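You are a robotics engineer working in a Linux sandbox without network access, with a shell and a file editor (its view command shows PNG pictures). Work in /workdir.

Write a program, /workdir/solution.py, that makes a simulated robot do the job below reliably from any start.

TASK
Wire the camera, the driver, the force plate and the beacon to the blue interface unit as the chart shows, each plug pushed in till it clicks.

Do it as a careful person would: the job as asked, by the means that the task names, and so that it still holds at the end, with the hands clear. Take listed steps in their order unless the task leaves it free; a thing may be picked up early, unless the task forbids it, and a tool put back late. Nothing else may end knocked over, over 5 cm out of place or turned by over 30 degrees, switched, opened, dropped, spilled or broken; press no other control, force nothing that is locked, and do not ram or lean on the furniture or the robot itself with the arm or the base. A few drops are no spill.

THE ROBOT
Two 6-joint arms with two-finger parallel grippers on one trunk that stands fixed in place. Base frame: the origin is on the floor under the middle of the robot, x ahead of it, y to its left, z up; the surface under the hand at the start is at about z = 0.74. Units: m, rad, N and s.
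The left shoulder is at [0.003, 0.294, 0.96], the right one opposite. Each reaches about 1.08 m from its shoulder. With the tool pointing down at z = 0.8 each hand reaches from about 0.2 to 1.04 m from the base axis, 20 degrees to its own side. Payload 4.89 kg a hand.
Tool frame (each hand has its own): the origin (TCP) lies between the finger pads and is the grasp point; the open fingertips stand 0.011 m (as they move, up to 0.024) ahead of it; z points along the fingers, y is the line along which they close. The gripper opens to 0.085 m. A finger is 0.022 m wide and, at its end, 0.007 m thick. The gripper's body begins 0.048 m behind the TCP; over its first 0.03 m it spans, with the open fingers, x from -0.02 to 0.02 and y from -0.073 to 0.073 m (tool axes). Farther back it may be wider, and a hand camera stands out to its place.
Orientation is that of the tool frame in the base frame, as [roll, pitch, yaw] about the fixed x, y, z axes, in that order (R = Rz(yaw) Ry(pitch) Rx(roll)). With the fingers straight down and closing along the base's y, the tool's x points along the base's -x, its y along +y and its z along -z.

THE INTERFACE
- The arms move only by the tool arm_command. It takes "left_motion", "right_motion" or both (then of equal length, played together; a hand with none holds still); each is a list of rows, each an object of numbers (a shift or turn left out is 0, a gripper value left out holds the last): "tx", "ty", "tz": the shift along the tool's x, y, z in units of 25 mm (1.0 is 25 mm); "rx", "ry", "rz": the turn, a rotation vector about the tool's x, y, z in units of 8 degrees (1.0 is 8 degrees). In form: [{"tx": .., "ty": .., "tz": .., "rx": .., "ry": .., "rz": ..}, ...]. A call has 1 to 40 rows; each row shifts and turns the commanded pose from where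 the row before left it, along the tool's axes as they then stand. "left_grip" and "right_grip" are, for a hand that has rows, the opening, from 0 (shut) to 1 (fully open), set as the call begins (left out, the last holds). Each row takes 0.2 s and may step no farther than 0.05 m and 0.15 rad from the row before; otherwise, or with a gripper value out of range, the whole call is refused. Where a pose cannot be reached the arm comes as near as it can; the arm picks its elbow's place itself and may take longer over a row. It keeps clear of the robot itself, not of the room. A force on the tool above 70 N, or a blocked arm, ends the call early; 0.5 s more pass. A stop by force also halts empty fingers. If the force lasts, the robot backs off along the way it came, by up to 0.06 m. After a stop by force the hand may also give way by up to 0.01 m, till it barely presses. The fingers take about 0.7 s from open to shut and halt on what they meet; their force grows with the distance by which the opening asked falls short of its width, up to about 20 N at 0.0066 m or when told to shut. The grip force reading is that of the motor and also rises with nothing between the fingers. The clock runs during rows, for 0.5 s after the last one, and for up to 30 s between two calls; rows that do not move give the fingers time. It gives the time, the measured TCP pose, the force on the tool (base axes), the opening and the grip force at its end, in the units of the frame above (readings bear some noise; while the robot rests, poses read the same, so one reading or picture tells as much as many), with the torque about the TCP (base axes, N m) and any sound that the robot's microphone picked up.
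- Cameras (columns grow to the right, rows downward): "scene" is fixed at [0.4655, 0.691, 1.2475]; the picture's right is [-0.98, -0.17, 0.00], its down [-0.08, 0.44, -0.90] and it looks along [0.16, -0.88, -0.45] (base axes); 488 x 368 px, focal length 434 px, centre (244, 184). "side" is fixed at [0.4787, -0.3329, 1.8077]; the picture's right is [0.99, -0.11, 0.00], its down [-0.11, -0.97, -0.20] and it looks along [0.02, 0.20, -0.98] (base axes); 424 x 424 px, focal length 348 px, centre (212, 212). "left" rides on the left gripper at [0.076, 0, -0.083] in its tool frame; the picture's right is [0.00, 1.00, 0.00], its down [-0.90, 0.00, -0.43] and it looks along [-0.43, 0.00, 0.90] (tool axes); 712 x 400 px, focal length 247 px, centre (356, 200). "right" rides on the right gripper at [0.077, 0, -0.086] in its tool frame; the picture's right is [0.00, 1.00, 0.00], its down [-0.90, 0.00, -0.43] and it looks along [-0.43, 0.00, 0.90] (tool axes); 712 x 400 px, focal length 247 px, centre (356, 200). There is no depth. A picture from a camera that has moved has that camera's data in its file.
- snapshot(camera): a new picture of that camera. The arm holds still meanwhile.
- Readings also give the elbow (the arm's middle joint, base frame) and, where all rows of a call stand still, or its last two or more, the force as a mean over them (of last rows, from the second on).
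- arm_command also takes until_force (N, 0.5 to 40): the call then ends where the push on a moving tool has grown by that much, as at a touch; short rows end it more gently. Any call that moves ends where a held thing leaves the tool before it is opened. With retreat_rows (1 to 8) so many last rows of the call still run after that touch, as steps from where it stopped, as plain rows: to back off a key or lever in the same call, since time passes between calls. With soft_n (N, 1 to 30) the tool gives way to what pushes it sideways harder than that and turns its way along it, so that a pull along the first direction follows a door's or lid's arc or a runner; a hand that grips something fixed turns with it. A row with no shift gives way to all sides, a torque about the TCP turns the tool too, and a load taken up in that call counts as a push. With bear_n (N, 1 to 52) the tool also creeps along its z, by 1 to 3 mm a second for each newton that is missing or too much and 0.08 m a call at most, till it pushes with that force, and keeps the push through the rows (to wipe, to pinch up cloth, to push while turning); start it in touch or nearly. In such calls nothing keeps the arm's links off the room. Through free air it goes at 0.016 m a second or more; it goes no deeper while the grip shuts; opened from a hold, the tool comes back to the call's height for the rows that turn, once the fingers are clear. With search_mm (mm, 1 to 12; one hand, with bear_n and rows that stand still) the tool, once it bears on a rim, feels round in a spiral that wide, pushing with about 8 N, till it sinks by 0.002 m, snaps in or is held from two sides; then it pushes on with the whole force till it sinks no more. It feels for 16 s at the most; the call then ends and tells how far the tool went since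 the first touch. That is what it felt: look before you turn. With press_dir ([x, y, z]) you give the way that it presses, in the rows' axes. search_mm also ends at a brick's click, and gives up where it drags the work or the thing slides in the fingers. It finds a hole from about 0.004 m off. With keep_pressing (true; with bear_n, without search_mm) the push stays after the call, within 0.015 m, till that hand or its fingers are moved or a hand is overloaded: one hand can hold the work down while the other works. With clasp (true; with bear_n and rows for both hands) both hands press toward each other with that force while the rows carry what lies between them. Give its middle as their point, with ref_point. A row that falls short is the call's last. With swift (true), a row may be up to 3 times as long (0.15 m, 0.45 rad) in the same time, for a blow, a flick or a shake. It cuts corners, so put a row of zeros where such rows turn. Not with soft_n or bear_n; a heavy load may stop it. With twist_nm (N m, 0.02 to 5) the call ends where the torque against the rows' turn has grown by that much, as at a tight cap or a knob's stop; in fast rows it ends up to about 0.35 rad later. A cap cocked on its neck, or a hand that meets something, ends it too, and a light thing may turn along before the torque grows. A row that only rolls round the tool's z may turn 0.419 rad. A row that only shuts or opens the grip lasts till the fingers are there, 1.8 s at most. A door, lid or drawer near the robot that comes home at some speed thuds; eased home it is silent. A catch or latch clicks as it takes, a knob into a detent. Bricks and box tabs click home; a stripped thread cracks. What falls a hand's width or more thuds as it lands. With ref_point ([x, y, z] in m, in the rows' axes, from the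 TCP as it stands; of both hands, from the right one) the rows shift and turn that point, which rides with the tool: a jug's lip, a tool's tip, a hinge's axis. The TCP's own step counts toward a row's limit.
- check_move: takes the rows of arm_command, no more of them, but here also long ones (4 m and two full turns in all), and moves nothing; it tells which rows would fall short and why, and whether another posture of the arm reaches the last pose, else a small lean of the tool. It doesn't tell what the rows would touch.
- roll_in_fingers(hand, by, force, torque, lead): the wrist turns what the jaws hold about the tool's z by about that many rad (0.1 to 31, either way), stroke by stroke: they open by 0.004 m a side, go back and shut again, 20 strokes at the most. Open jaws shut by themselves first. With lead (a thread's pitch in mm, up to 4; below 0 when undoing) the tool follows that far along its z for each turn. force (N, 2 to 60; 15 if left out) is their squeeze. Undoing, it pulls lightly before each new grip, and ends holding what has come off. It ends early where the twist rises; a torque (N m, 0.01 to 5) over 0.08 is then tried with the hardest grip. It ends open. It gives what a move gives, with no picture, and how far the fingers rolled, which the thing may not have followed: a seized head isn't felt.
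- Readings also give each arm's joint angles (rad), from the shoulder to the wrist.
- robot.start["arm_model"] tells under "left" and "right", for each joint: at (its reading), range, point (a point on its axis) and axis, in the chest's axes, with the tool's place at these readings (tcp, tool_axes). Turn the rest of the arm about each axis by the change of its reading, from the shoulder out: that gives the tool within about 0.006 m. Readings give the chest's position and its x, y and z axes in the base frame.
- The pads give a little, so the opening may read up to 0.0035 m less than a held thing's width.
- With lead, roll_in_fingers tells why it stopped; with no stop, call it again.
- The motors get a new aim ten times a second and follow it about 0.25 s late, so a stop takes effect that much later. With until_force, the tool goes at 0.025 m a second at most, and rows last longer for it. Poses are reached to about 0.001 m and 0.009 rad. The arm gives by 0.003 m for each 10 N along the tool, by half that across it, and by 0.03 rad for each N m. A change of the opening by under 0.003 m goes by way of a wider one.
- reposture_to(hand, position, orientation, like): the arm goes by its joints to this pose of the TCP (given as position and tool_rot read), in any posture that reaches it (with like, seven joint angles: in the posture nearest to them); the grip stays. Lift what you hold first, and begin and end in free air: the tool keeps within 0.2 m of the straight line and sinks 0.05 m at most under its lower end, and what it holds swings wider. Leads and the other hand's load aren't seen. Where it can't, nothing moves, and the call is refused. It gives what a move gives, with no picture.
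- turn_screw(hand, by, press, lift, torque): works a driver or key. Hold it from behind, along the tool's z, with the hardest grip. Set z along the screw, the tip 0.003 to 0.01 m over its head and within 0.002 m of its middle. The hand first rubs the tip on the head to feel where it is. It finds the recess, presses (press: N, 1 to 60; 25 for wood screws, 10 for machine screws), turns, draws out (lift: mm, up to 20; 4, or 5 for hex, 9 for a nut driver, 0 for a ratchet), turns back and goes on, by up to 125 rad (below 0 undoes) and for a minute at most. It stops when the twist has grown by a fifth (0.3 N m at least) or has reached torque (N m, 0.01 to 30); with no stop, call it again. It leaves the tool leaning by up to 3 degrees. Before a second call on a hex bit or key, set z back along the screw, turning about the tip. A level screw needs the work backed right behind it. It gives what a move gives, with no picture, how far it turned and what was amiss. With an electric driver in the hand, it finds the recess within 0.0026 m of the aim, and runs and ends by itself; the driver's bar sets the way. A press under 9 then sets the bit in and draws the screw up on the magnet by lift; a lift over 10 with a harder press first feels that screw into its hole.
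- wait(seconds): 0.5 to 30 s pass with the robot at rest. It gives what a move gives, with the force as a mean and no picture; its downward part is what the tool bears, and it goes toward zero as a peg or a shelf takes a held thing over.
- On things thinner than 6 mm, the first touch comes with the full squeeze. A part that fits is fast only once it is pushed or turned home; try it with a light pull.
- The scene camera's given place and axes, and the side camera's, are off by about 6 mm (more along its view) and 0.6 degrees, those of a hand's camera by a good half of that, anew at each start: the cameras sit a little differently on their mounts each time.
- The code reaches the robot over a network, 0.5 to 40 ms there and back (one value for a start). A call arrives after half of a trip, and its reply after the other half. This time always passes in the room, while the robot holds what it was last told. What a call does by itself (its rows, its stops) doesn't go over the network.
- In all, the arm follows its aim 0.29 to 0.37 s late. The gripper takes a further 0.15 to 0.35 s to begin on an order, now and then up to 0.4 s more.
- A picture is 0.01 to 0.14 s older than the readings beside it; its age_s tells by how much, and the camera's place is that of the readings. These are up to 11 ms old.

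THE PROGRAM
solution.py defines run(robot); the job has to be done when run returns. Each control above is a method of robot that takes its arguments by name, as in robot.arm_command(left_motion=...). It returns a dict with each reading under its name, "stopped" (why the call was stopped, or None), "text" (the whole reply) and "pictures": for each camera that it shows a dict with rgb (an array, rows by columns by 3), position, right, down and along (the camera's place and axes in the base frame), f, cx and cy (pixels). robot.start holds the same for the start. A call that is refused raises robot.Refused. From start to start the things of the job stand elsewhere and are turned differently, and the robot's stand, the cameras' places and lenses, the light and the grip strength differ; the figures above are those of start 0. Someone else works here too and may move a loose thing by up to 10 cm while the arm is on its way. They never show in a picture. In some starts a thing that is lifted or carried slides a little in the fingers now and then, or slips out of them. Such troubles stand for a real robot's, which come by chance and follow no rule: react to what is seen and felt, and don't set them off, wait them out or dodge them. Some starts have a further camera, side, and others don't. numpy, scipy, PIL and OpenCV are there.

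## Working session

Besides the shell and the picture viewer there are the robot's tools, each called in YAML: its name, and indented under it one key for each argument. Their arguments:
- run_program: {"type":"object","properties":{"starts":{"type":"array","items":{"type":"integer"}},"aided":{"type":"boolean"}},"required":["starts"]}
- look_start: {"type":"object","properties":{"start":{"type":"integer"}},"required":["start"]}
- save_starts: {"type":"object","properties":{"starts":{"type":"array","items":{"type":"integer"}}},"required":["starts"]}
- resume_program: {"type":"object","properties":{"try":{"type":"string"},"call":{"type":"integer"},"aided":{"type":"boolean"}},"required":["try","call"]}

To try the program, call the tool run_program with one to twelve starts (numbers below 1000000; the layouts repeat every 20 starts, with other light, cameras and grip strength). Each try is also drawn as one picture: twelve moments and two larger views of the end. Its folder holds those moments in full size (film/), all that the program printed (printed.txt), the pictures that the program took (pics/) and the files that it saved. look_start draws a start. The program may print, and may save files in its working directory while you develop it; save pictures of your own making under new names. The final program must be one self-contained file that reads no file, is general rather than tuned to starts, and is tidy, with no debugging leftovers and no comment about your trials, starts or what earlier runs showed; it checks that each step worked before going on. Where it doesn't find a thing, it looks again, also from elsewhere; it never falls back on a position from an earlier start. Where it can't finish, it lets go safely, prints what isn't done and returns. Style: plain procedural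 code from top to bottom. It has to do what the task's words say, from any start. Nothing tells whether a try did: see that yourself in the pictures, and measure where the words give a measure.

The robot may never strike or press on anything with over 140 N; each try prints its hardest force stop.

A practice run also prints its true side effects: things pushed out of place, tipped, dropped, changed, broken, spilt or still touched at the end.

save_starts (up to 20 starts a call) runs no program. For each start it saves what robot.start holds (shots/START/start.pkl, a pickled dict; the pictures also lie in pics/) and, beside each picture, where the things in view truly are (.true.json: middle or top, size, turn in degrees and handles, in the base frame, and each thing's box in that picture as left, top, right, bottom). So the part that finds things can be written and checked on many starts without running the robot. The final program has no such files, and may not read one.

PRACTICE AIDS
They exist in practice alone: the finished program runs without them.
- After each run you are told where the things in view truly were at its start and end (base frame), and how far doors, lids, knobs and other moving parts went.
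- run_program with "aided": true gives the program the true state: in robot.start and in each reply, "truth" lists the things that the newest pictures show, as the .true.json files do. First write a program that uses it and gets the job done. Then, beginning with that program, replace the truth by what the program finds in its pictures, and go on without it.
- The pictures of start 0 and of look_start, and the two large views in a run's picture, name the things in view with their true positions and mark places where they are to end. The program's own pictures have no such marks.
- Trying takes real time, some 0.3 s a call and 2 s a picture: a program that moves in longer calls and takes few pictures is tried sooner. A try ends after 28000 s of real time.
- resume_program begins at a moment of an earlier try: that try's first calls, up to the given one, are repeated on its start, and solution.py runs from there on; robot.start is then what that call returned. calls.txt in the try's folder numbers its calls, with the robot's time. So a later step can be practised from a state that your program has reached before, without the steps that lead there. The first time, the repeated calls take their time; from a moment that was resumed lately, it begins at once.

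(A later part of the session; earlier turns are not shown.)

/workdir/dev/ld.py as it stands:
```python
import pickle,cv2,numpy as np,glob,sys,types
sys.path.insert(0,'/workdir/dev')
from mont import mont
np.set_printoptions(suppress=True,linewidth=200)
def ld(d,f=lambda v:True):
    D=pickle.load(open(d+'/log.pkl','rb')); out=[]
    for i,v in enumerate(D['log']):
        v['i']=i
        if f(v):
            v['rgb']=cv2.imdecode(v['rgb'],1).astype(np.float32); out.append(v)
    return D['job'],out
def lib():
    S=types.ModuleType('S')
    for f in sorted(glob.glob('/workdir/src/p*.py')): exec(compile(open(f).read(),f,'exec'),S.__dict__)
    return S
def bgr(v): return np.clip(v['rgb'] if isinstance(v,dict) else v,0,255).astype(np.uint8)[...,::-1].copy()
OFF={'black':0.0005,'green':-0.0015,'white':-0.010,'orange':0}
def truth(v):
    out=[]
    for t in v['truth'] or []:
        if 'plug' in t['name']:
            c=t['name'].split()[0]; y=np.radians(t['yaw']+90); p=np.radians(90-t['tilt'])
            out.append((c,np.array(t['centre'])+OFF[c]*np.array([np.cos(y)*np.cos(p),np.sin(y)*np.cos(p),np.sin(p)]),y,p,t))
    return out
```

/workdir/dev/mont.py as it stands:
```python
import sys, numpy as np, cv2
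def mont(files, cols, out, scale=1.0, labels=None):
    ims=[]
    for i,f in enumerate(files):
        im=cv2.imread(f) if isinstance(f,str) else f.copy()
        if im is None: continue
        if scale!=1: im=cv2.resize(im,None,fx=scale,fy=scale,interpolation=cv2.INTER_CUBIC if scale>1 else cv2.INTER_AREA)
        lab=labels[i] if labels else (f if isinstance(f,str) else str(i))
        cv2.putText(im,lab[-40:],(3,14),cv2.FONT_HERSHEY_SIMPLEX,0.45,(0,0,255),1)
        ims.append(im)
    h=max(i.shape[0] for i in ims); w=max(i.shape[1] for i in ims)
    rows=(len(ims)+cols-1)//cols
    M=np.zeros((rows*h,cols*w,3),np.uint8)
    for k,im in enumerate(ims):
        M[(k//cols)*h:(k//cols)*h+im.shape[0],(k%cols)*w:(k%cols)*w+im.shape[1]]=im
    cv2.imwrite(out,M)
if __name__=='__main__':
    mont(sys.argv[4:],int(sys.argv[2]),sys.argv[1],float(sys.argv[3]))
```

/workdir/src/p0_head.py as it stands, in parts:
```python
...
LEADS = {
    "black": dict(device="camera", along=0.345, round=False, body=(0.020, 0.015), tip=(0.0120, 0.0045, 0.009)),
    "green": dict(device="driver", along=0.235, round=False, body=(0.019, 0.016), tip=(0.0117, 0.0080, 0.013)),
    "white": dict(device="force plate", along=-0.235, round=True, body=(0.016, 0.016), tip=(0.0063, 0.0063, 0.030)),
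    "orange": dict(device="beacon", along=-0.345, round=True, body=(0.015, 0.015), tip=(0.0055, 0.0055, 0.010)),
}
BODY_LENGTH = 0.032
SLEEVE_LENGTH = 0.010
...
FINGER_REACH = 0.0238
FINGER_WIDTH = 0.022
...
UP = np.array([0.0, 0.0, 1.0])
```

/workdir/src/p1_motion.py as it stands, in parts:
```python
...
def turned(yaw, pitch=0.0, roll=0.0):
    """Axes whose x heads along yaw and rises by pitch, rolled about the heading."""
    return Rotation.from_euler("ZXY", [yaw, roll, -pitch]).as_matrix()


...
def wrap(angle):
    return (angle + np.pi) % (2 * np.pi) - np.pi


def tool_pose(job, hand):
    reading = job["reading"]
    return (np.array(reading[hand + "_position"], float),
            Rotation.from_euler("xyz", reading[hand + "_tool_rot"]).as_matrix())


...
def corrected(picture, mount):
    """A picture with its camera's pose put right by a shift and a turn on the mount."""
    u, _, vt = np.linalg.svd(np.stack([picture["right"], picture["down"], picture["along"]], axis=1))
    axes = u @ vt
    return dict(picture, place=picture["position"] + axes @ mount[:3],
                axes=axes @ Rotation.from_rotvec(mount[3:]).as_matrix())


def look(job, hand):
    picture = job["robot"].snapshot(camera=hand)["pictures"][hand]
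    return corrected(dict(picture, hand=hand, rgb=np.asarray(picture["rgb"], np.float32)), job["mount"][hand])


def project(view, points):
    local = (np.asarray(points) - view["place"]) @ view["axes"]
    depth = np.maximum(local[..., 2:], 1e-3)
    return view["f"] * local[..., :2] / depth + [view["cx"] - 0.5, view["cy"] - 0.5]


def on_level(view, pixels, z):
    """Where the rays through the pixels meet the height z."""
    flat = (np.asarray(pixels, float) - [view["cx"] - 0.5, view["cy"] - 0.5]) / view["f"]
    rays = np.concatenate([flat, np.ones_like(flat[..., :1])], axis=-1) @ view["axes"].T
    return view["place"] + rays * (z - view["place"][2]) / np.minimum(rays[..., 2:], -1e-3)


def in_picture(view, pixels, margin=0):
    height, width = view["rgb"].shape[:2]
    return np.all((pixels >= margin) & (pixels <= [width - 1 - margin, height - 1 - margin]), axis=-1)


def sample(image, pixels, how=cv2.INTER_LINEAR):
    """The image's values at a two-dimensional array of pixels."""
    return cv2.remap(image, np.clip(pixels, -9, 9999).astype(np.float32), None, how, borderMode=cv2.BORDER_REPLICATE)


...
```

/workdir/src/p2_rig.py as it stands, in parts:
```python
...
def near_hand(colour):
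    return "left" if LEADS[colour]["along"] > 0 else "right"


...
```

```bash
cd /workdir; cat > src/p4_plugs.py <<'E'
# ---------------------------------------------------------------- seeing the plugs
# A plug's pose is the middle of its body and its axes: x toward the tip, z up.

def in_rig(job, points):
    return (np.asarray(points) - job["origin"]) @ turned(job["yaw"])


def add_tints(job, view):
    """Add how much each pixel looks like each lead (0 to 1), judged against the table's colour."""
    at, axes = view["tool"]
    view["finger_row"] = project(view, at + axes @ [FINGER_WIDTH / 2, 0, FINGER_REACH])[1]
    logs = np.log(cv2.GaussianBlur(view["rgb"], (0, 0), 0.7) + 6)
    pixels = np.stack(np.meshgrid(np.arange(0, logs.shape[1], 6), np.arange(0, int(view["finger_row"]), 6)), axis=-1)
    local = in_rig(job, on_level(view, pixels, job["origin"][2]))
    on_table = (abs(local[..., 0] + 0.15) < 0.14) & (abs(local[..., 1]) < 0.4)
    if on_table.sum() < 100:
        on_table[:] = True
    red, light, blue = cv2.split(logs - np.median(sample(logs, pixels)[on_table], axis=0))
    warm, cool = red - light, blue - light
    tints = {"black": (1.5 * cool - light - 0.55) / 0.6,
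             "green": (-warm - 0.14) / 0.4,
             "white": np.minimum(cool / 0.17, (light + 0.5) / 0.45),
             "orange": (warm - 0.04) / 0.34}
    view["tints"] = {colour: np.clip(tint, 0, 1) for colour, tint in tints.items()}
    return view


def look_at_leads(job, hand):
    return add_tints(job, look(job, hand))


def plug_parts(colour):
    """Points whose hulls are a plug's body, its cable sleeve and its metal tip."""
    lead = LEADS[colour]
    angles = np.radians(np.arange(5, 360, 10))
    circle = np.stack([np.cos(angles), np.sin(angles)], axis=1)

    def section(x, width, height, is_round):
        radius = width / 2 if is_round else 0.0012
        rim = np.sign(circle) * ([width / 2 - radius, height / 2 - radius]) + radius * circle
        return np.c_[np.full(len(rim), x), rim]

    (width, height), end, bevel = lead["body"], BODY_LENGTH / 2, 0.0008
    body = [section(side * (end - bevel + cut), width - 2 * cut, height - 2 * cut, lead["round"])
            for side in (-1, 1) for cut in (0, bevel)]
    sleeve = [section(-end - back, share * height, share * height, True) for back, share in ((0, 0.54), (SLEEVE_LENGTH, 0.38))]
    tip = [section(end + out, *lead["tip"][:2], lead["round"]) for out in (0, lead["tip"][2])]
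    return [np.concatenate(part) for part in (body, sleeve, tip)]


def outline(view, colour, pose):
    """Points of the plug (in its own axes) on the outline of body and sleeve, and the outward normals there."""
    hulls = []
    for part in plug_parts(colour):
        pixels = project(view, pose[0] + part @ pose[1].T)
        order = cv2.convexHull(pixels.astype(np.float32), returnPoints=False).ravel()
        order = np.r_[order, order[0]]
        sides = np.diff(pixels[order], axis=0)
        lengths = np.linalg.norm(sides, axis=1) + 1e-9
        hulls.append((part[order], pixels[order], sides[:, ::-1] * [1, -1] / lengths[:, None], np.r_[0, np.cumsum(lengths)]))
    all_points, all_normals = [], []
    for index, others in ((0, (1, 2) if colour == "white" else (1,)), (1, (0,))):
        corners, _, normals, run = hulls[index]
        stops = np.linspace(0, run[-1], 40 if index else 90, endpoint=False)
        points = np.stack([np.interp(stops, run, column) for column in corners.T], axis=1)
        pixels = project(view, pose[0] + points @ pose[1].T)
        keep = points[:, 0] > -BODY_LENGTH / 2 - SLEEVE_LENGTH + 0.001
        for other in others:
            keep &= ((pixels[:, None] - hulls[other][1][:-1]) * hulls[other][2]).sum(axis=2).max(axis=1) > 1.0
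        all_points.append(points[keep])
        all_normals.append(normals[np.searchsorted(run, stops, side="right") - 1][keep])
    return np.concatenate(all_points), np.concatenate(all_normals)


def find_edges(view, colour, pixels, normals, reach):
    """How far along each normal the lead's colour ends, and how clearly (0 to 1)."""
    offsets = np.arange(-reach - 2, reach + 2.01, 0.25)
    lines = pixels[:, None] + offsets[None, :, None] * normals[:, None]
    tint = sample(view["tints"][colour], lines)
    shade = np.sqrt(sample(view["rgb"], lines))
    drop = np.clip(tint[:, :-16] - tint[:, 16:], 0, 1)
    strength = np.linalg.norm(shade[:, 5:-11] - shade[:, 11:-5], axis=2) * np.minimum(drop, 0.5)
    offsets = offsets[8:-8]
    best = np.argmax(strength * np.exp(-0.5 * (offsets / reach) ** 2), axis=1)
    weights = strength ** 3 * (abs(offsets - offsets[best, None]) <= 1.5) + 1e-12
    return (weights * offsets).sum(axis=1) / weights.sum(axis=1), drop[np.arange(len(best)), best]


def shifted(pose, change):
    """A pose after a shift and a turn, both in its own axes."""
    return pose[0] + pose[1] @ change[:3], pose[1] @ Rotation.from_rotvec(change[3:]).as_matrix()


def fit_plug(view, colour, guess, spread, usable, reaches=(6, 4, 2, 2)):
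    """Fit a plug's outline to the picture.

    spread tells how far off the guess may be in its own six ways; usable picks the outline
    points that can be seen. Gives the pose and the share of those points that lie on an edge.
    """
    change, spread = np.zeros(6), np.array(spread) + 1e-7
    agreement = 0.0
    for reach in reaches:
        points, normals = outline(view, colour, shifted(guess, change))
        poses = [shifted(guess, change + nudge) for nudge in np.r_[np.zeros((1, 6)), 1e-4 * np.eye(6)]]
        pixels, *nudged = [project(view, centre + points @ axes.T) for centre, axes in poses]
        seen = usable(points, pixels, normals) & in_picture(view, pixels, 3)
        if seen.sum() < 6:
            return guess, 0.0
        slopes = np.stack([((other - pixels) * normals).sum(axis=1) / 1e-4 for other in nudged], axis=1)[seen]
        offsets, clarity = find_edges(view, colour, pixels[seen], normals[seen], reach)
        step = np.zeros(6)
        for softness in (reach, reach / 2, reach / 4):
            weights = np.minimum(2 * clarity, 1) / (1 + ((offsets - slopes @ step) / softness) ** 2) ** 2
            step = np.linalg.solve(slopes.T * weights @ slopes + np.diag(spread ** -2),
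                                   slopes.T * weights @ offsets - change / spread ** 2)
        change = change + step
        agreement = np.mean((abs(offsets - slopes @ step) < 1.2) & (clarity > 0.25))
    return shifted(guess, change), agreement


def fit_lying(view, colour, guess):
    """Fit a plug that lies on the table. Gives a dict of pose, score and the first stretch of cable."""
    def usable(points, pixels, normals):
        return pixels[:, 1] < view["finger_row"] - 2

    pose, agreement = fit_plug(view, colour, guess, [0.01, 0.01, 0, 0, 0, 0.5], usable)
    run = np.arange(0, 0.07, 0.002)
    headings = np.array([kink + bend * run for kink in np.arange(-0.3, 0.31, 0.06) for bend in np.arange(-30, 31, 2)])
    steps = -0.002 * np.stack([np.cos(headings), np.sin(headings), np.zeros_like(headings) + 0.15 * (run < 0.03)], axis=-1)
    paths = pose[0] + (np.cumsum(steps, axis=1) - [BODY_LENGTH / 2 + SLEEVE_LENGTH, 0, 0]) @ pose[1].T
    pixels = project(view, paths)
    seen = in_picture(view, pixels)
    on_cable = np.minimum(sample(view["tints"][colour], pixels) * 1.5, 1) * seen
    cable = on_cable.sum(axis=1) / np.maximum(seen.sum(axis=1), 20)
    inner = project(view, pose[0] + plug_parts(colour)[0] * [[[0.75, 0.5, 0.5]], [[0.3, 0.5, 0.5]]] @ pose[1].T)
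    filled = np.mean(sample(view["tints"][colour], inner) * in_picture(view, inner) * (inner[..., 1] < view["finger_row"]))
    return dict(colour=colour, pose=pose, score=agreement * filled * (0.3 + 0.7 * cable.max()), cable=paths[cable.argmax()])


def heading(pose):
    return np.arctan2(pose[1][1, 0], pose[1][0, 0])


def lying_plugs(job, view, colour):
    """The plugs of one colour that the picture shows on the table, the surest first."""
    step, height = 0.001, LEADS[colour]["body"][1] / 2
    ahead, along = np.meshgrid(np.arange(-0.42, 0, step), np.arange(-0.66, 0.66, step))
    grid = job["origin"] + np.stack([ahead, along, np.full_like(ahead, height)], axis=-1) @ turned(job["yaw"]).T
    pixels = project(view, grid)
    steep = np.linalg.norm(grid - view["place"], axis=2) < 1.9 * (view["place"][2] - job["origin"][2])
    seen = in_picture(view, pixels) & (pixels[..., 1] < view["finger_row"]) & steep
    masks = {name: ((sample(tint, pixels) > 0.5) & seen).astype(np.uint8) for name, tint in view["tints"].items()}
    covered = cv2.dilate(sum(mask for name, mask in masks.items() if name != colour), disc(3)) > 0
    mask = masks[colour] | (cv2.morphologyEx(masks[colour], cv2.MORPH_CLOSE, disc(11)) & covered)
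    depth = cv2.distanceTransform(cv2.copyMakeBorder(mask, 1, 1, 1, 1, cv2.BORDER_CONSTANT), cv2.DIST_L2, 5)[1:-1, 1:-1]
    count, labels, stats, _ = cv2.connectedComponentsWithStats((depth > 5.9).astype(np.uint8))
    plugs = []
    for label in range(1, count):
        if not 25 < stats[label, cv2.CC_STAT_AREA] < 2000:
            continue
        core = grid[labels == label]
        spread, ways = np.linalg.eigh(np.cov(core.T))
        offsets = (-1, 0, 1) if spread[-1] > 0.009 ** 2 else (0,)
        fits = [fit_lying(view, colour, (core.mean(axis=0) + offset * np.sqrt(spread[-1]) * ways[:, -1], turned(yaw)))
                for offset in offsets for yaw in np.arctan2(ways[1, -1], ways[0, -1]) + np.radians(np.arange(0, 360, 45))]
        plugs += [fit for fit in fits if fit["score"] > 0.3]
    kept = []
    for plug in sorted(plugs, key=lambda plug: -plug["score"]):
        if all(np.linalg.norm(plug["pose"][0] - other["pose"][0]) > 0.02 for other in kept):
            kept.append(plug)
    return kept


def disc(size):
    return cv2.getStructuringElement(cv2.MORPH_ELLIPSE, (size, size))


E
python3 - <<'E'
s=open('src/p1_motion.py').read()
s=s.replace('''    return corrected(dict(picture, hand=hand, rgb=np.asarray(picture["rgb"], np.float32)), job["mount"][hand])''','''    picture = dict(picture, hand=hand, tool=tool_pose(job, hand), rgb=np.asarray(picture["rgb"], np.float32))
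    return corrected(picture, job["mount"][hand])''')
open('src/p1_motion.py','w').write(s)
E
cat > dev/evalplugs.py <<'E'
import sys,time; sys.path.insert(0,'dev')
from ld import *
S=lib(); E={}; t0=time.time(); n=0
for d in sorted(glob.glob(sys.argv[1])):
    j,V=ld(d,lambda v:v['note'] in('survey','hover') or 'survey' in v['tag'] or 'hover' in v['tag'])
    for v in V:
        S.add_tints(j,v); T=truth(v); kind=v['note'] or ('survey' if 'survey' in v['tag'] else 'hover')
        for c in S.LEADS:
            if kind=='hover' and not any(t[0]==c and np.linalg.norm(t[1][:2]-v['tool'][0][:2])<0.04 for t in T): continue
            if kind=='survey' and S.near_hand(c)!=v['hand']: continue
            F=S.lying_plugs(j,v,c); n+=1; used=set()
            for cc,p,y,_,_ in T:
                if cc!=c or p[2]>0.77: continue
                uv=S.project(v,p); vis=40<uv[0]<670 and 25<uv[1]<v['finger_row']-12 and np.linalg.norm(p-v['place'])<1.6*(v['place'][2]-.74)
                m=[(np.linalg.norm(f['pose'][0]-p),i) for i,f in enumerate(F)]
                if m and min(m)[0]<0.015:
                    f=F[min(m)[1]]; used.add(min(m)[1]); e=np.r_[((f['pose'][0]-p)@S.turned(y))[:2]*1000,np.degrees(S.wrap(S.heading(f['pose'])-y)),f['score']]
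                    if vis: E.setdefault((kind,c),[]).append(e)
                    if abs(e[2])>6 or abs(e[:2]).max()>3 or (vis and e[3]<0.5): print('BAD',d,v['i'],kind,c,vis,e.round(2),uv.round())
                elif vis: print('MISS',d,v['i'],kind,c,uv.round())
            for i,f in enumerate(F):
                if i not in used: print('FALSE',d,v['i'],kind,c,S.in_rig(j,f['pose'][0]).round(3),round(f['score'],2),S.project(v,f['pose'][0]).round())
for k,e in sorted(E.items()): e=np.array(e); print(k,len(e),np.median(e,0).round(2),e.std(0).round(2),e[:,3].min().round(2))
print((time.time()-t0)/n)
E
python3 dev/evalplugs.py 'runs/00[56]*'
```

```text
MISS runs/005_start22 31 survey black [611.  32.]
MISS runs/005_start22 31 survey black [483.  40.]
MISS runs/005_start22 32 survey black [427.  32.]
BAD runs/005_start22 32 survey black True [-0.56 -0.22  0.26  0.33] [300.  40.]
BAD runs/005_start23 31 survey black True [-0.63  0.02 -3.82  0.4 ] [614.  49.]
MISS runs/006_start30 24 survey orange [261.  26.]
MISS runs/006_start30 25 survey orange [446.  28.]
FALSE runs/006_start35 26 hover white [-0.079 -0.477  0.008] 0.44 [ 27. 174.]
BAD runs/006_start35 31 survey black True [ 0.08 -1.11 -6.66  0.64] [602. 204.]
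BAD runs/006_start38 32 survey black True [   0.78    0.43 -177.8     0.64] [376. 189.]
BAD runs/006_start38 33 hover black True [  0.02   0.48 174.76   0.54] [191. 183.]
BAD runs/006_start39 26 hover white True [3.58 2.81 6.79 0.58] [533. 158.]
('hover', 'black') 48 [-0.4  -0.15  0.17  0.82] [ 0.67  0.68 25.02  0.12] 0.54
('hover', 'green') 48 [-0.17 -0.23  0.11  0.89] [0.5  0.58 1.39 0.11] 0.59
('hover', 'orange') 48 [ 0.58 -0.19  0.03  1.  ] [0.81 0.63 0.44 0.  ] 0.99
('hover', 'white') 48 [ 0.47 -0.34  0.02  1.  ] [0.84 0.69 1.   0.11] 0.56
('survey', 'black') 45 [-0.37 -0.22 -0.12  0.87] [ 0.68  0.78 26.22  0.17] 0.33
('survey', 'green') 47 [ 0.34 -0.1   0.38  0.98] [0.58 0.85 1.11 0.06] 0.74
('survey', 'orange') 44 [ 0.32 -0.23 -0.06  1.  ] [1.04 0.56 0.53 0.01] 0.97
('survey', 'white') 47 [ 0.61 -0.   -0.12  1.  ] [0.8  0.6  0.37 0.06] 0.73
0.19745153685410818
```

```bash
cd /workdir; cat >> dev/ld.py <<'E'
def draw(S,v,c,pose,half=45,k=4,extra=None,usable=None,centre=None):
    c0=S.project(v,pose[0] if centre is None else centre).round()
    M=np.array([[k,0,(half-c0[0])*k],[0,k,(half-c0[1])*k]],float)
    im=cv2.warpAffine(bgr(v),M,(2*half*k,2*half*k),flags=cv2.INTER_CUBIC)
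    pts,n=S.outline(v,c,pose); px=S.project(v,pose[0]+pts@pose[1].T)
    if usable: m=usable(pts,px,n); px=px[m]; n=n[m]
    o,cl=S.find_edges(v,c,px,n,2)
    f=lambda q:tuple(int(round(x)) for x in (q+half-c0)*k)
    for q,nn,oo,cc in zip(px,n,o,cl):
        cv2.circle(im,f(q),1,(255,255,0),-1); cv2.circle(im,f(q+nn*oo),1,(0,0,255) if cc>0.25 else (255,0,255),-1)
    if extra is not None:
        for q in S.project(v,extra): cv2.circle(im,f(q),1,(255,0,0),-1)
    return im
E
python3 - <<'E'
import sys; sys.path.insert(0,'dev')
from ld import *
S=lib(); ims=[];lab=[]
for d,i,c,uv in [('005_start22',31,'black',(483,40)),('005_start22',32,'black',(300,40)),('006_start35',31,'black',(602,204)),('006_start38',32,'black',(376,189)),('006_start38',33,'black',(191,183)),('006_start39',26,'white',(533,158)),('006_start30',24,'orange',(261,26)),('006_start35',26,'white',(27,174)),('006_start35',33,'black',(356,180)),('006_start35',35,'green',(356,180))]:
    j,V=ld('runs/'+d,lambda v:v['i']==i); v=S.add_tints(j,V[0])
    F=[f for f in S.lying_plugs(j,v,c) if np.linalg.norm(S.project(v,f['pose'][0])-uv)<25]
    if not F:
        t=min([t for t in truth(v) if t[0]==c],key=lambda t:np.linalg.norm(S.project(v,t[1])-uv)); F=[S.fit_lying(v,c,(t[1],S.turned(t[2])))]
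    ims.append(draw(S,v,c,F[0]['pose'],42,4,F[0]['cable'])); lab.append(f"{d} {i} {F[0]['score']:.2f}")
mont(ims,5,'v/a.png',1,lab)
E
```

```text
(no output)
```

View /workdir/v/a.png

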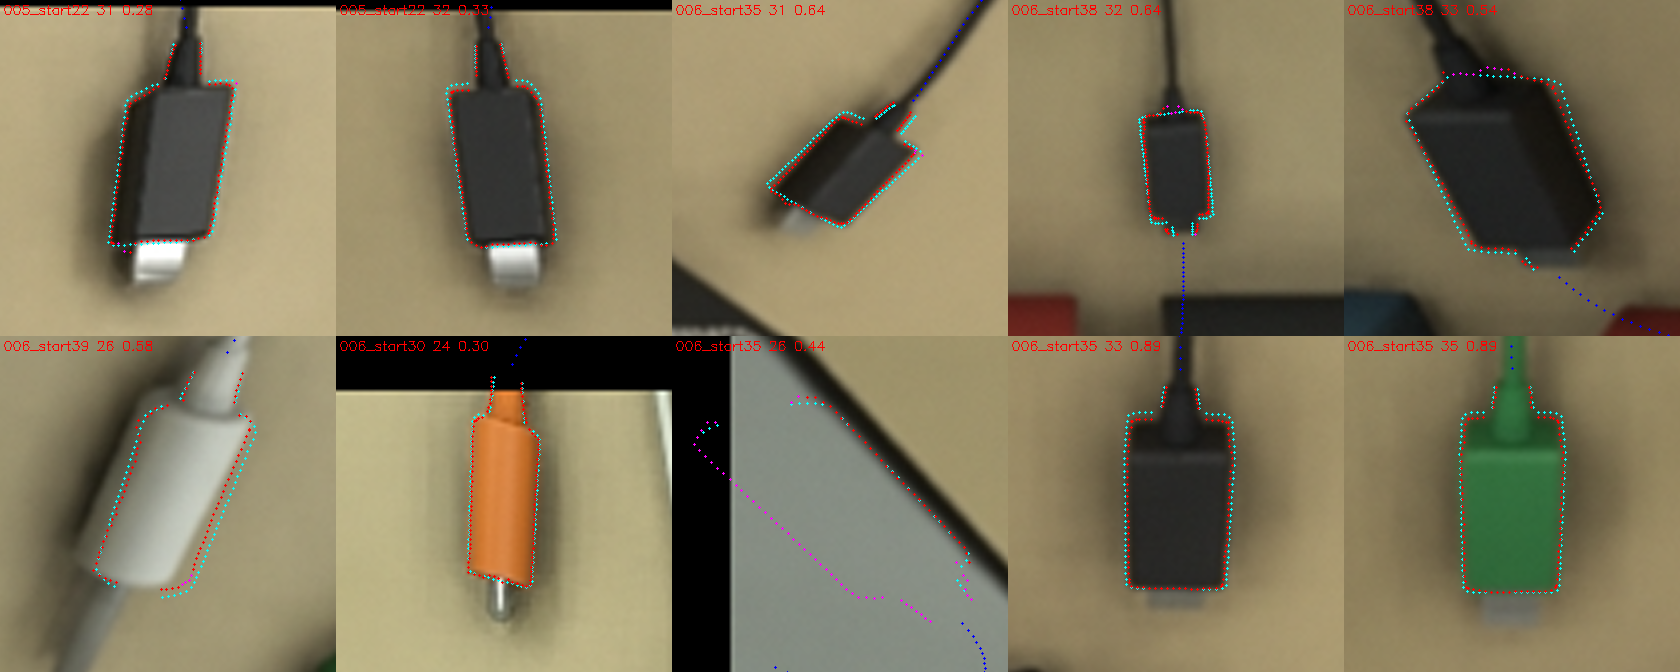

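```bash
cd /workdir; cat > dev/fitsize.py <<'E'
import sys,time; sys.path.insert(0,'dev')
from ld import *
S=lib()
D={c:[] for c in S.LEADS}
for d in sorted(glob.glob('runs/00[56]*'))[::2]:
    j,V=ld(d,lambda v:v['note']=='hover')
    for v in V:
        S.add_tints(j,v)
        for c,p,y,_,_ in truth(v):
            uv=S.project(v,p)
            if 60<uv[0]<650 and 50<uv[1]<205 and np.linalg.norm(p-v['place'])<0.24: D[c].append((v,(p,S.turned(y))))
def parts(c,q):
    lead=S.LEADS[c]; angles=np.radians(np.arange(5,360,10)); circle=np.stack([np.cos(angles),np.sin(angles)],1)
    w,h,L,r,s0,s1=q
    def section(x,width,height,rd,cut=0):
        radius=width/2 if rd else max(r-cut,1e-4)
        rim=np.sign(circle)*([width/2-radius,height/2-radius])+radius*circle
        return np.c_[np.full(len(rim),x),rim]
    if lead['round']: h=w
    body=[section(side*(L/2-r*(1-np.sin(a))),w-2*r*(1-np.cos(a)),h-2*r*(1-np.cos(a)),lead['round'],r*(1-np.cos(a))) for side in(-1,1) for a in (0,np.pi/4,np.pi/2)]
    return [np.concatenate(p) for p in (body,[section(-L/2,s0,s0,1),section(-0.026,s1,s1,1)],[section(L/2+o,*lead['tip'][:2],lead['round']) for o in(0,lead['tip'][2])])]
for c in S.LEADS:
    q=np.array([*S.LEADS[c]['body'],0.032,0.0015,0.008,0.0055])
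    for it in range(4):
        A=[];b=[]
        for v,g in D[c]:
            S.plug_parts=lambda c:parts(c,q)
            g=(np.r_[g[0][:2],v['origin'][2]+S.LEADS[c]['body'][1]/2],g[1])
            pose,a=S.fit_plug(v,c,g,[0.01,0.01,0,0,0,0.5],lambda p,x,n:x[:,1]<v['finger_row'],(3,2,2))
            pts,n=S.outline(v,c,pose); px=S.project(v,pose[0]+pts@pose[1].T); o,cl=S.find_edges(v,c,px,n,2)
            sl=(pts[:,0]<-q[2]/2+1e-5)&(np.hypot(pts[:,1],pts[:,2])<0.005)
            def sup(q):
                P=parts(c,q); return np.where(sl,*[(S.project(v,pose[0]+P[k]@pose[1].T)@n.T).max(0) for k in(1,0)])
            J=np.stack([(sup(q+1e-4*e)-sup(q))/1e-4 for e in np.eye(6)],1); w=(cl>0.25)/(1+o**2)
            A.append(J*w[:,None]); b.append(o*w)
        A=np.concatenate(A);b=np.concatenate(b); q=q+np.linalg.solve(A.T@A+1e6*np.eye(6),A.T@b)
    print(c,len(D[c]),(q*1000).round(2),b.std().round(2))
E
python3 dev/fitsize.py
```

```text
black 29 [19.52 14.81 31.64  1.98  8.3   5.8 ] 0.16
green 35 [18.57 15.91 31.74  1.99  7.98  6.  ] 0.2
white 35 [15.93 16.   32.61  1.18  8.53  5.85] 0.16
orange 27 [14.57 15.   32.94  1.87  8.45  5.82] 0.17
```

```bash
cd /workdir; python3 - <<'E'
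s=open('src/p4_plugs.py').read()
a=s.index("    def section("); b=s.index("    tip = [section")
s=s[:a]+'''    def section(x, width, height, is_round):
        radius = width / 2 if is_round else 0.002
        rim = np.sign(circle) * [width / 2 - radius, height / 2 - radius] + radius * circle
        return np.c_[np.full(len(rim), x), rim]

    (width, height), end = lead["body"], BODY_LENGTH / 2
    bevel = 0.0007 if lead["round"] else 0.0013
    body = [section(side * (end - bevel + cut), width - 2 * cut, height - 2 * cut, lead["round"])
            for side in (-1, 1) for cut in (0, bevel)]
    sleeve = [section(-end - back, size, size, True) for back, size in ((0, 0.0084), (SLEEVE_LENGTH, 0.0059))]
'''+s[b:]
s=s.replace('''    shade = np.sqrt(sample(view["rgb"], lines))
''','''    shade = np.dstack([sample(view["rgb"], lines), 60 * tint])
''')
s=s.replace('''    on_cable = np.minimum(sample(view["tints"][colour], pixels) * 1.5, 1) * seen
    cable = on_cable.sum(axis=1) / np.maximum(seen.sum(axis=1), 20)
''','''    aside = 3 * np.cross(steps, UP) @ pose[1].T
    middle, left, right = (sample(view["tints"][colour], project(view, paths + way * aside)) for way in (0, 1, -1))
    cable = (np.clip(1.5 * middle - 0.75 * (left + right), 0, 1) * seen).sum(axis=1) / np.maximum(seen.sum(axis=1), 18)
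''')
open('src/p4_plugs.py','w').write(s)
E
python3 dev/evalplugs.py 'runs/00[56]*'
```

```text
BAD runs/005_start22 26 hover white True [3.9  3.26 6.85 0.36] [523. 168.]
MISS runs/005_start22 31 survey black [611.  32.]
BAD runs/005_start22 31 survey black True [-0.09 -0.07  0.13  0.33] [483.  40.]
MISS runs/005_start22 32 survey black [427.  32.]
BAD runs/005_start22 32 survey black True [-0.14 -0.3   0.1   0.38] [300.  40.]
MISS runs/006_start30 24 survey orange [261.  26.]
MISS runs/006_start30 25 survey orange [446.  28.]
BAD runs/006_start39 26 hover white True [3.8  2.99 6.66 0.57] [533. 158.]
('hover', 'black') 48 [ 0.15 -0.31  0.15  0.98] [0.46 0.63 0.49 0.05] 0.7
('hover', 'green') 48 [ 0.28 -0.28  0.1   1.  ] [0.46 0.59 0.51 0.02] 0.92
('hover', 'orange') 48 [ 0.65 -0.2   0.04  1.  ] [0.79 0.62 0.38 0.  ] 1.0
('hover', 'white') 48 [ 0.6  -0.27 -0.01  1.  ] [0.98 0.88 1.4  0.13] 0.36
('survey', 'black') 46 [-0.08 -0.22  0.01  0.92] [0.56 0.73 0.67 0.15] 0.33
('survey', 'green') 47 [ 0.26 -0.14  0.04  1.  ] [0.58 0.81 0.63 0.04] 0.84
('survey', 'orange') 44 [ 0.43 -0.29 -0.24  1.  ] [1.04 0.55 0.45 0.  ] 0.99
('survey', 'white') 47 [ 0.64  0.02 -0.06  1.  ] [0.86 0.64 0.52 0.07] 0.69
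0.1776361751059691
```

```bash
cd /workdir && ls -la . src dev runs && cat src/p0_head.py src/p1_motion.py
```

```text
.:
total 56
drwxr-xr-x  9 agent agent  4096 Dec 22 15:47 .
drwxr-xr-x 22 root  root   4096 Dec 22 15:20 ..
drwxr-xr-x  2 agent agent  4096 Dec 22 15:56 dev
drwxr-xr-x  2 agent agent  4096 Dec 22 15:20 pics
drwxr-xr-x 17 agent agent  4096 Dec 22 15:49 runs
drwxr-xr-x 22 agent agent  4096 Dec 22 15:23 shots
-rw-r--r--  1 agent agent 20030 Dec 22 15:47 solution.py
drwxr-xr-x  2 agent agent  4096 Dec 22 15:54 src
drwxr-xr-x  3 agent agent  4096 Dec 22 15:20 start0
drwxr-xr-x  2 agent agent  4096 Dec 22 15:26 v

dev:
total 48
drwxr-xr-x 2 agent agent 4096 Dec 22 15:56 .
drwxr-xr-x 9 agent agent 4096 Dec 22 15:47 ..
-rw-r--r-- 1 agent agent 3436 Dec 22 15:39 ba0.py
-rw-r--r-- 1 agent agent 2090 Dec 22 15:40 base.py
-rw-r--r-- 1 agent agent  583 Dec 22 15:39 cal0.pkl
-rw-r--r-- 1 agent agent 1122 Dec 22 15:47 collect.py
-rw-r--r-- 1 agent agent 1737 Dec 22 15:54 evalplugs.py
-rw-r--r-- 1 agent agent 2126 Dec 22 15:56 fitsize.py
-rw-r--r-- 1 agent agent 1000 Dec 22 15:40 geo.py
-rw-r--r-- 1 agent agent 1537 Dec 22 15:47 hooks.py
-rw-r--r-- 1 agent agent 1799 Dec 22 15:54 ld.py
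-rw-r--r-- 1 agent agent  898 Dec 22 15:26 mont.py

runs:
total 68
drwxr-xr-x 17 agent agent 4096 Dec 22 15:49 .
drwxr-xr-x  9 agent agent 4096 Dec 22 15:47 ..
drwxr-xr-x  4 agent agent 4096 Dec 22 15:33 002_start0
drwxr-xr-x  4 agent agent 4096 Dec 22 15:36 003_start0
drwxr-xr-x  4 agent agent 4096 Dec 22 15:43 004_start0
drwxr-xr-x  4 agent agent 4096 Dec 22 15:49 005_start20
drwxr-xr-x  4 agent agent 4096 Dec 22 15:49 005_start21
drwxr-xr-x  4 agent agent 4096 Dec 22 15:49 005_start22
drwxr-xr-x  4 agent agent 4096 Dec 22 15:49 005_start23
drwxr-xr-x  4 agent agent 4096 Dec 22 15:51 006_start24
drwxr-xr-x  4 agent agent 4096 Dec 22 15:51 006_start26
drwxr-xr-x  4 agent agent 4096 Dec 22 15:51 006_start27
drwxr-xr-x  4 agent agent 4096 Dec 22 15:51 006_start30
drwxr-xr-x  4 agent agent 4096 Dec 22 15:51 006_start32
drwxr-xr-x  4 agent agent 4096 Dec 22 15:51 006_start35
drwxr-xr-x  4 agent agent 4096 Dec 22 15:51 006_start38
drwxr-xr-x  4 agent agent 4096 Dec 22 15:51 006_start39

src:
total 48
drwxr-xr-x 2 agent agent 4096 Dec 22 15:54 .
drwxr-xr-x 9 agent agent 4096 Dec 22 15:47 ..
-rw-r--r-- 1 agent agent 1251 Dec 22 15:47 p0_head.py
-rw-r--r-- 1 agent agent 6577 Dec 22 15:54 p1_motion.py
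-rw-r--r-- 1 agent agent 8836 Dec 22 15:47 p2_rig.py
-rw-r--r-- 1 agent agent 9926 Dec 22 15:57 p4_plugs.py
-rw-r--r-- 1 agent agent  756 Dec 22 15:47 p8_begin.py
"""Wire the camera, the driver, the force plate and the beacon to the interface unit."""
import cv2
import numpy as np
from scipy.optimize import least_squares
from scipy.spatial.transform import Rotation

# The leads in the order of the job. Sizes are width, height and length in m; "along" is about
# where the device's socket is looked for, to the left of the middle of the interface unit.
LEADS = {
    "black": dict(device="camera", along=0.345, round=False, body=(0.020, 0.015), tip=(0.0120, 0.0045, 0.009)),
    "green": dict(device="driver", along=0.235, round=False, body=(0.019, 0.016), tip=(0.0117, 0.0080, 0.013)),
    "white": dict(device="force plate", along=-0.235, round=True, body=(0.016, 0.016), tip=(0.0063, 0.0063, 0.030)),
    "orange": dict(device="beacon", along=-0.345, round=True, body=(0.015, 0.015), tip=(0.0055, 0.0055, 0.010)),
}
BODY_LENGTH = 0.032
SLEEVE_LENGTH = 0.010
PORT_FITS = {1: "black", 2: "black", 3: "green", 4: "white", 5: "white", 6: "orange"}
PORT_PITCH = 0.047
UNIT_WIDTH = 0.295
SOCKET_HEIGHT = 0.040
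ROUGH_TABLE_Z = 0.74

SIDE = {"left": 1.0, "right": -1.0}
FULL_OPENING = 0.085
FINGER_REACH = 0.0238
FINGER_WIDTH = 0.022
GRASP_TILT = np.radians(12)
CRUISE_HEIGHT = 0.17
UP = np.array([0.0, 0.0, 1.0])


# ---------------------------------------------------------------- moving

def turned(yaw, pitch=0.0, roll=0.0):
    """Axes whose x heads along yaw and rises by pitch, rolled about the heading."""
    return Rotation.from_euler("ZXY", [yaw, roll, -pitch]).as_matrix()


def tool_axes(yaw, tilt, roll=0.0):
    """Tool axes with the fingers down, tilted toward the heading, and the camera behind them."""
    return turned(yaw, tilt, roll) @ np.diag([-1.0, 1.0, -1.0])


def wrap(angle):
    return (angle + np.pi) % (2 * np.pi) - np.pi


def tool_pose(job, hand):
    reading = job["reading"]
    return (np.array(reading[hand + "_position"], float),
            Rotation.from_euler("xyz", reading[hand + "_tool_rot"]).as_matrix())


def tool_force(job, hand):
    reading = job["reading"]
    return np.array(reading.get(hand + "_mean force", reading[hand + "_wrist_force"]), float)


def rows_between(start, goal, shares):
    """Rows that pass the given shares (0 to 1) of the straight way between two poses."""
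    turn = Rotation.from_matrix(start[1].T @ goal[1]).as_rotvec()
    rows = []
    for before, after in zip(shares, shares[1:]):
        axes = start[1] @ Rotation.from_rotvec(turn * before).as_matrix()
        step = np.r_[axes.T @ (goal[0] - start[0]) / 0.025, np.degrees(turn) / 8] * (after - before)
        rows.append(dict(zip(("tx", "ty", "tz", "rx", "ry", "rz"), step.tolist())))
    return rows


def move(job, hand, position, axes, opening=None, pace=1.0, rest=0, **options):
    """Ease the tool straight to a pose. Tells whether it went all the way."""
    start, goal = job["aim"][hand], (np.array(position, float), axes)
    turn = Rotation.from_matrix(start[1].T @ axes)
    span = max(np.linalg.norm(goal[0] - start[0]) / 0.048, turn.magnitude() / 0.14) / pace
    count = int(np.ceil(1.9 * span + 1.5 * np.sqrt(span) + 0.9))
    if count + rest > 40:
        halfway = start[1] @ Rotation.from_rotvec(turn.as_rotvec() / 2).as_matrix()
        return (move(job, hand, (start[0] + goal[0]) / 2, halfway, opening, pace, **options)
                and move(job, hand, position, axes, None, pace, rest, **options))
    t = np.linspace(0, 1, count + 1)
    options[hand + "_motion"] = rows_between(start, goal, t ** 3 * (10 - 15 * t + 6 * t * t)) + [{}] * rest
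    if opening is not None:
        options[hand + "_grip"] = float(np.clip(opening / FULL_OPENING, 0, 1))
    job["reading"] = reading = job["robot"].arm_command(**options)
    arrived = not reading["stopped"] and np.linalg.norm(tool_pose(job, hand)[0] - goal[0]) < 0.015
    arrived = arrived and not any("out of reach" in key for key in reading)
    job["aim"][hand] = goal if arrived else tool_pose(job, hand)
    return arrived


def settle(job, hand, position, axes, tolerance=0.0005):
    """Go to a pose in free air and trim away what the readings show to be left."""
    if not move(job, hand, position, axes, pace=0.5):
        return False
    for _ in range(5):
        at, now = tool_pose(job, hand)
        askew = Rotation.from_matrix(now.T @ axes).magnitude() > 0.01
        if np.abs(at - position).max() < tolerance and not askew:
            break
        job["aim"][hand] = (position + np.clip(0.7 * (at - position), -0.002, 0.002), now if askew else axes)
        move(job, hand, position, axes, pace=0.3)
    return np.linalg.norm(tool_pose(job, hand)[0] - position) < 0.003


def travel(job, hand, position, axes, opening=None):
    """Bring the empty hand to a pose over the top of everything on the table."""
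    position = np.array(position, float)
    at, now = job["aim"][hand]
    cruise = job["origin"][2] + CRUISE_HEIGHT
    if at[2] < cruise - 0.005:
        move(job, hand, [at[0], at[1], cruise], now)
    arrived = move(job, hand, [position[0], position[1], max(position[2], cruise)], axes, opening)
    return arrived and (position[2] >= cruise or move(job, hand, position, axes))


def park(job, hand):
    position = np.array([0.50, -0.12 + 0.56 * SIDE[hand], ROUGH_TABLE_Z + 0.32])
    if np.linalg.norm(job["aim"][hand][0] - position) > 0.02:
        travel(job, hand, position, tool_axes(0, 0))


def make_room(job, hand):
    park(job, "right" if hand == "left" else "left")


# ---------------------------------------------------------------- pictures

def corrected(picture, mount):
    """A picture with its camera's pose put right by a shift and a turn on the mount."""
    u, _, vt = np.linalg.svd(np.stack([picture["right"], picture["down"], picture["along"]], axis=1))
    axes = u @ vt
    return dict(picture, place=picture["position"] + axes @ mount[:3],
                axes=axes @ Rotation.from_rotvec(mount[3:]).as_matrix())


def look(job, hand):
    picture = job["robot"].snapshot(camera=hand)["pictures"][hand]
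    picture = dict(picture, hand=hand, tool=tool_pose(job, hand), rgb=np.asarray(picture["rgb"], np.float32))
    return corrected(picture, job["mount"][hand])


def project(view, points):
    local = (np.asarray(points) - view["place"]) @ view["axes"]
    depth = np.maximum(local[..., 2:], 1e-3)
    return view["f"] * local[..., :2] / depth + [view["cx"] - 0.5, view["cy"] - 0.5]


def on_level(view, pixels, z):
    """Where the rays through the pixels meet the height z."""
    flat = (np.asarray(pixels, float) - [view["cx"] - 0.5, view["cy"] - 0.5]) / view["f"]
    rays = np.concatenate([flat, np.ones_like(flat[..., :1])], axis=-1) @ view["axes"].T
    return view["place"] + rays * (z - view["place"][2]) / np.minimum(rays[..., 2:], -1e-3)


def in_picture(view, pixels, margin=0):
    height, width = view["rgb"].shape[:2]
    return np.all((pixels >= margin) & (pixels <= [width - 1 - margin, height - 1 - margin]), axis=-1)


def sample(image, pixels, how=cv2.INTER_LINEAR):
    """The image's values at a two-dimensional array of pixels."""
    return cv2.remap(image, np.clip(pixels, -9, 9999).astype(np.float32), None, how, borderMode=cv2.BORDER_REPLICATE)


def rig_point(job, ahead, along, height):
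    """A point given from the foot of the unit's front: into the unit, to the left, and up."""
    return job["origin"] + turned(job["yaw"]) @ np.array([ahead, along, height])


def look_at(job, hand, target, distance, yaw, tilt, roll=0.0, direct=False):
    """Take a picture with the target in its middle; the angles are in degrees."""
    axes = tool_axes(job["yaw"] + np.radians(yaw), np.radians(tilt), np.radians(roll))
    place, along = job["camera"][hand]
    (move if direct else travel)(job, hand, target - axes @ (place + along * distance), axes, FULL_OPENING)
    return look(job, hand)
```

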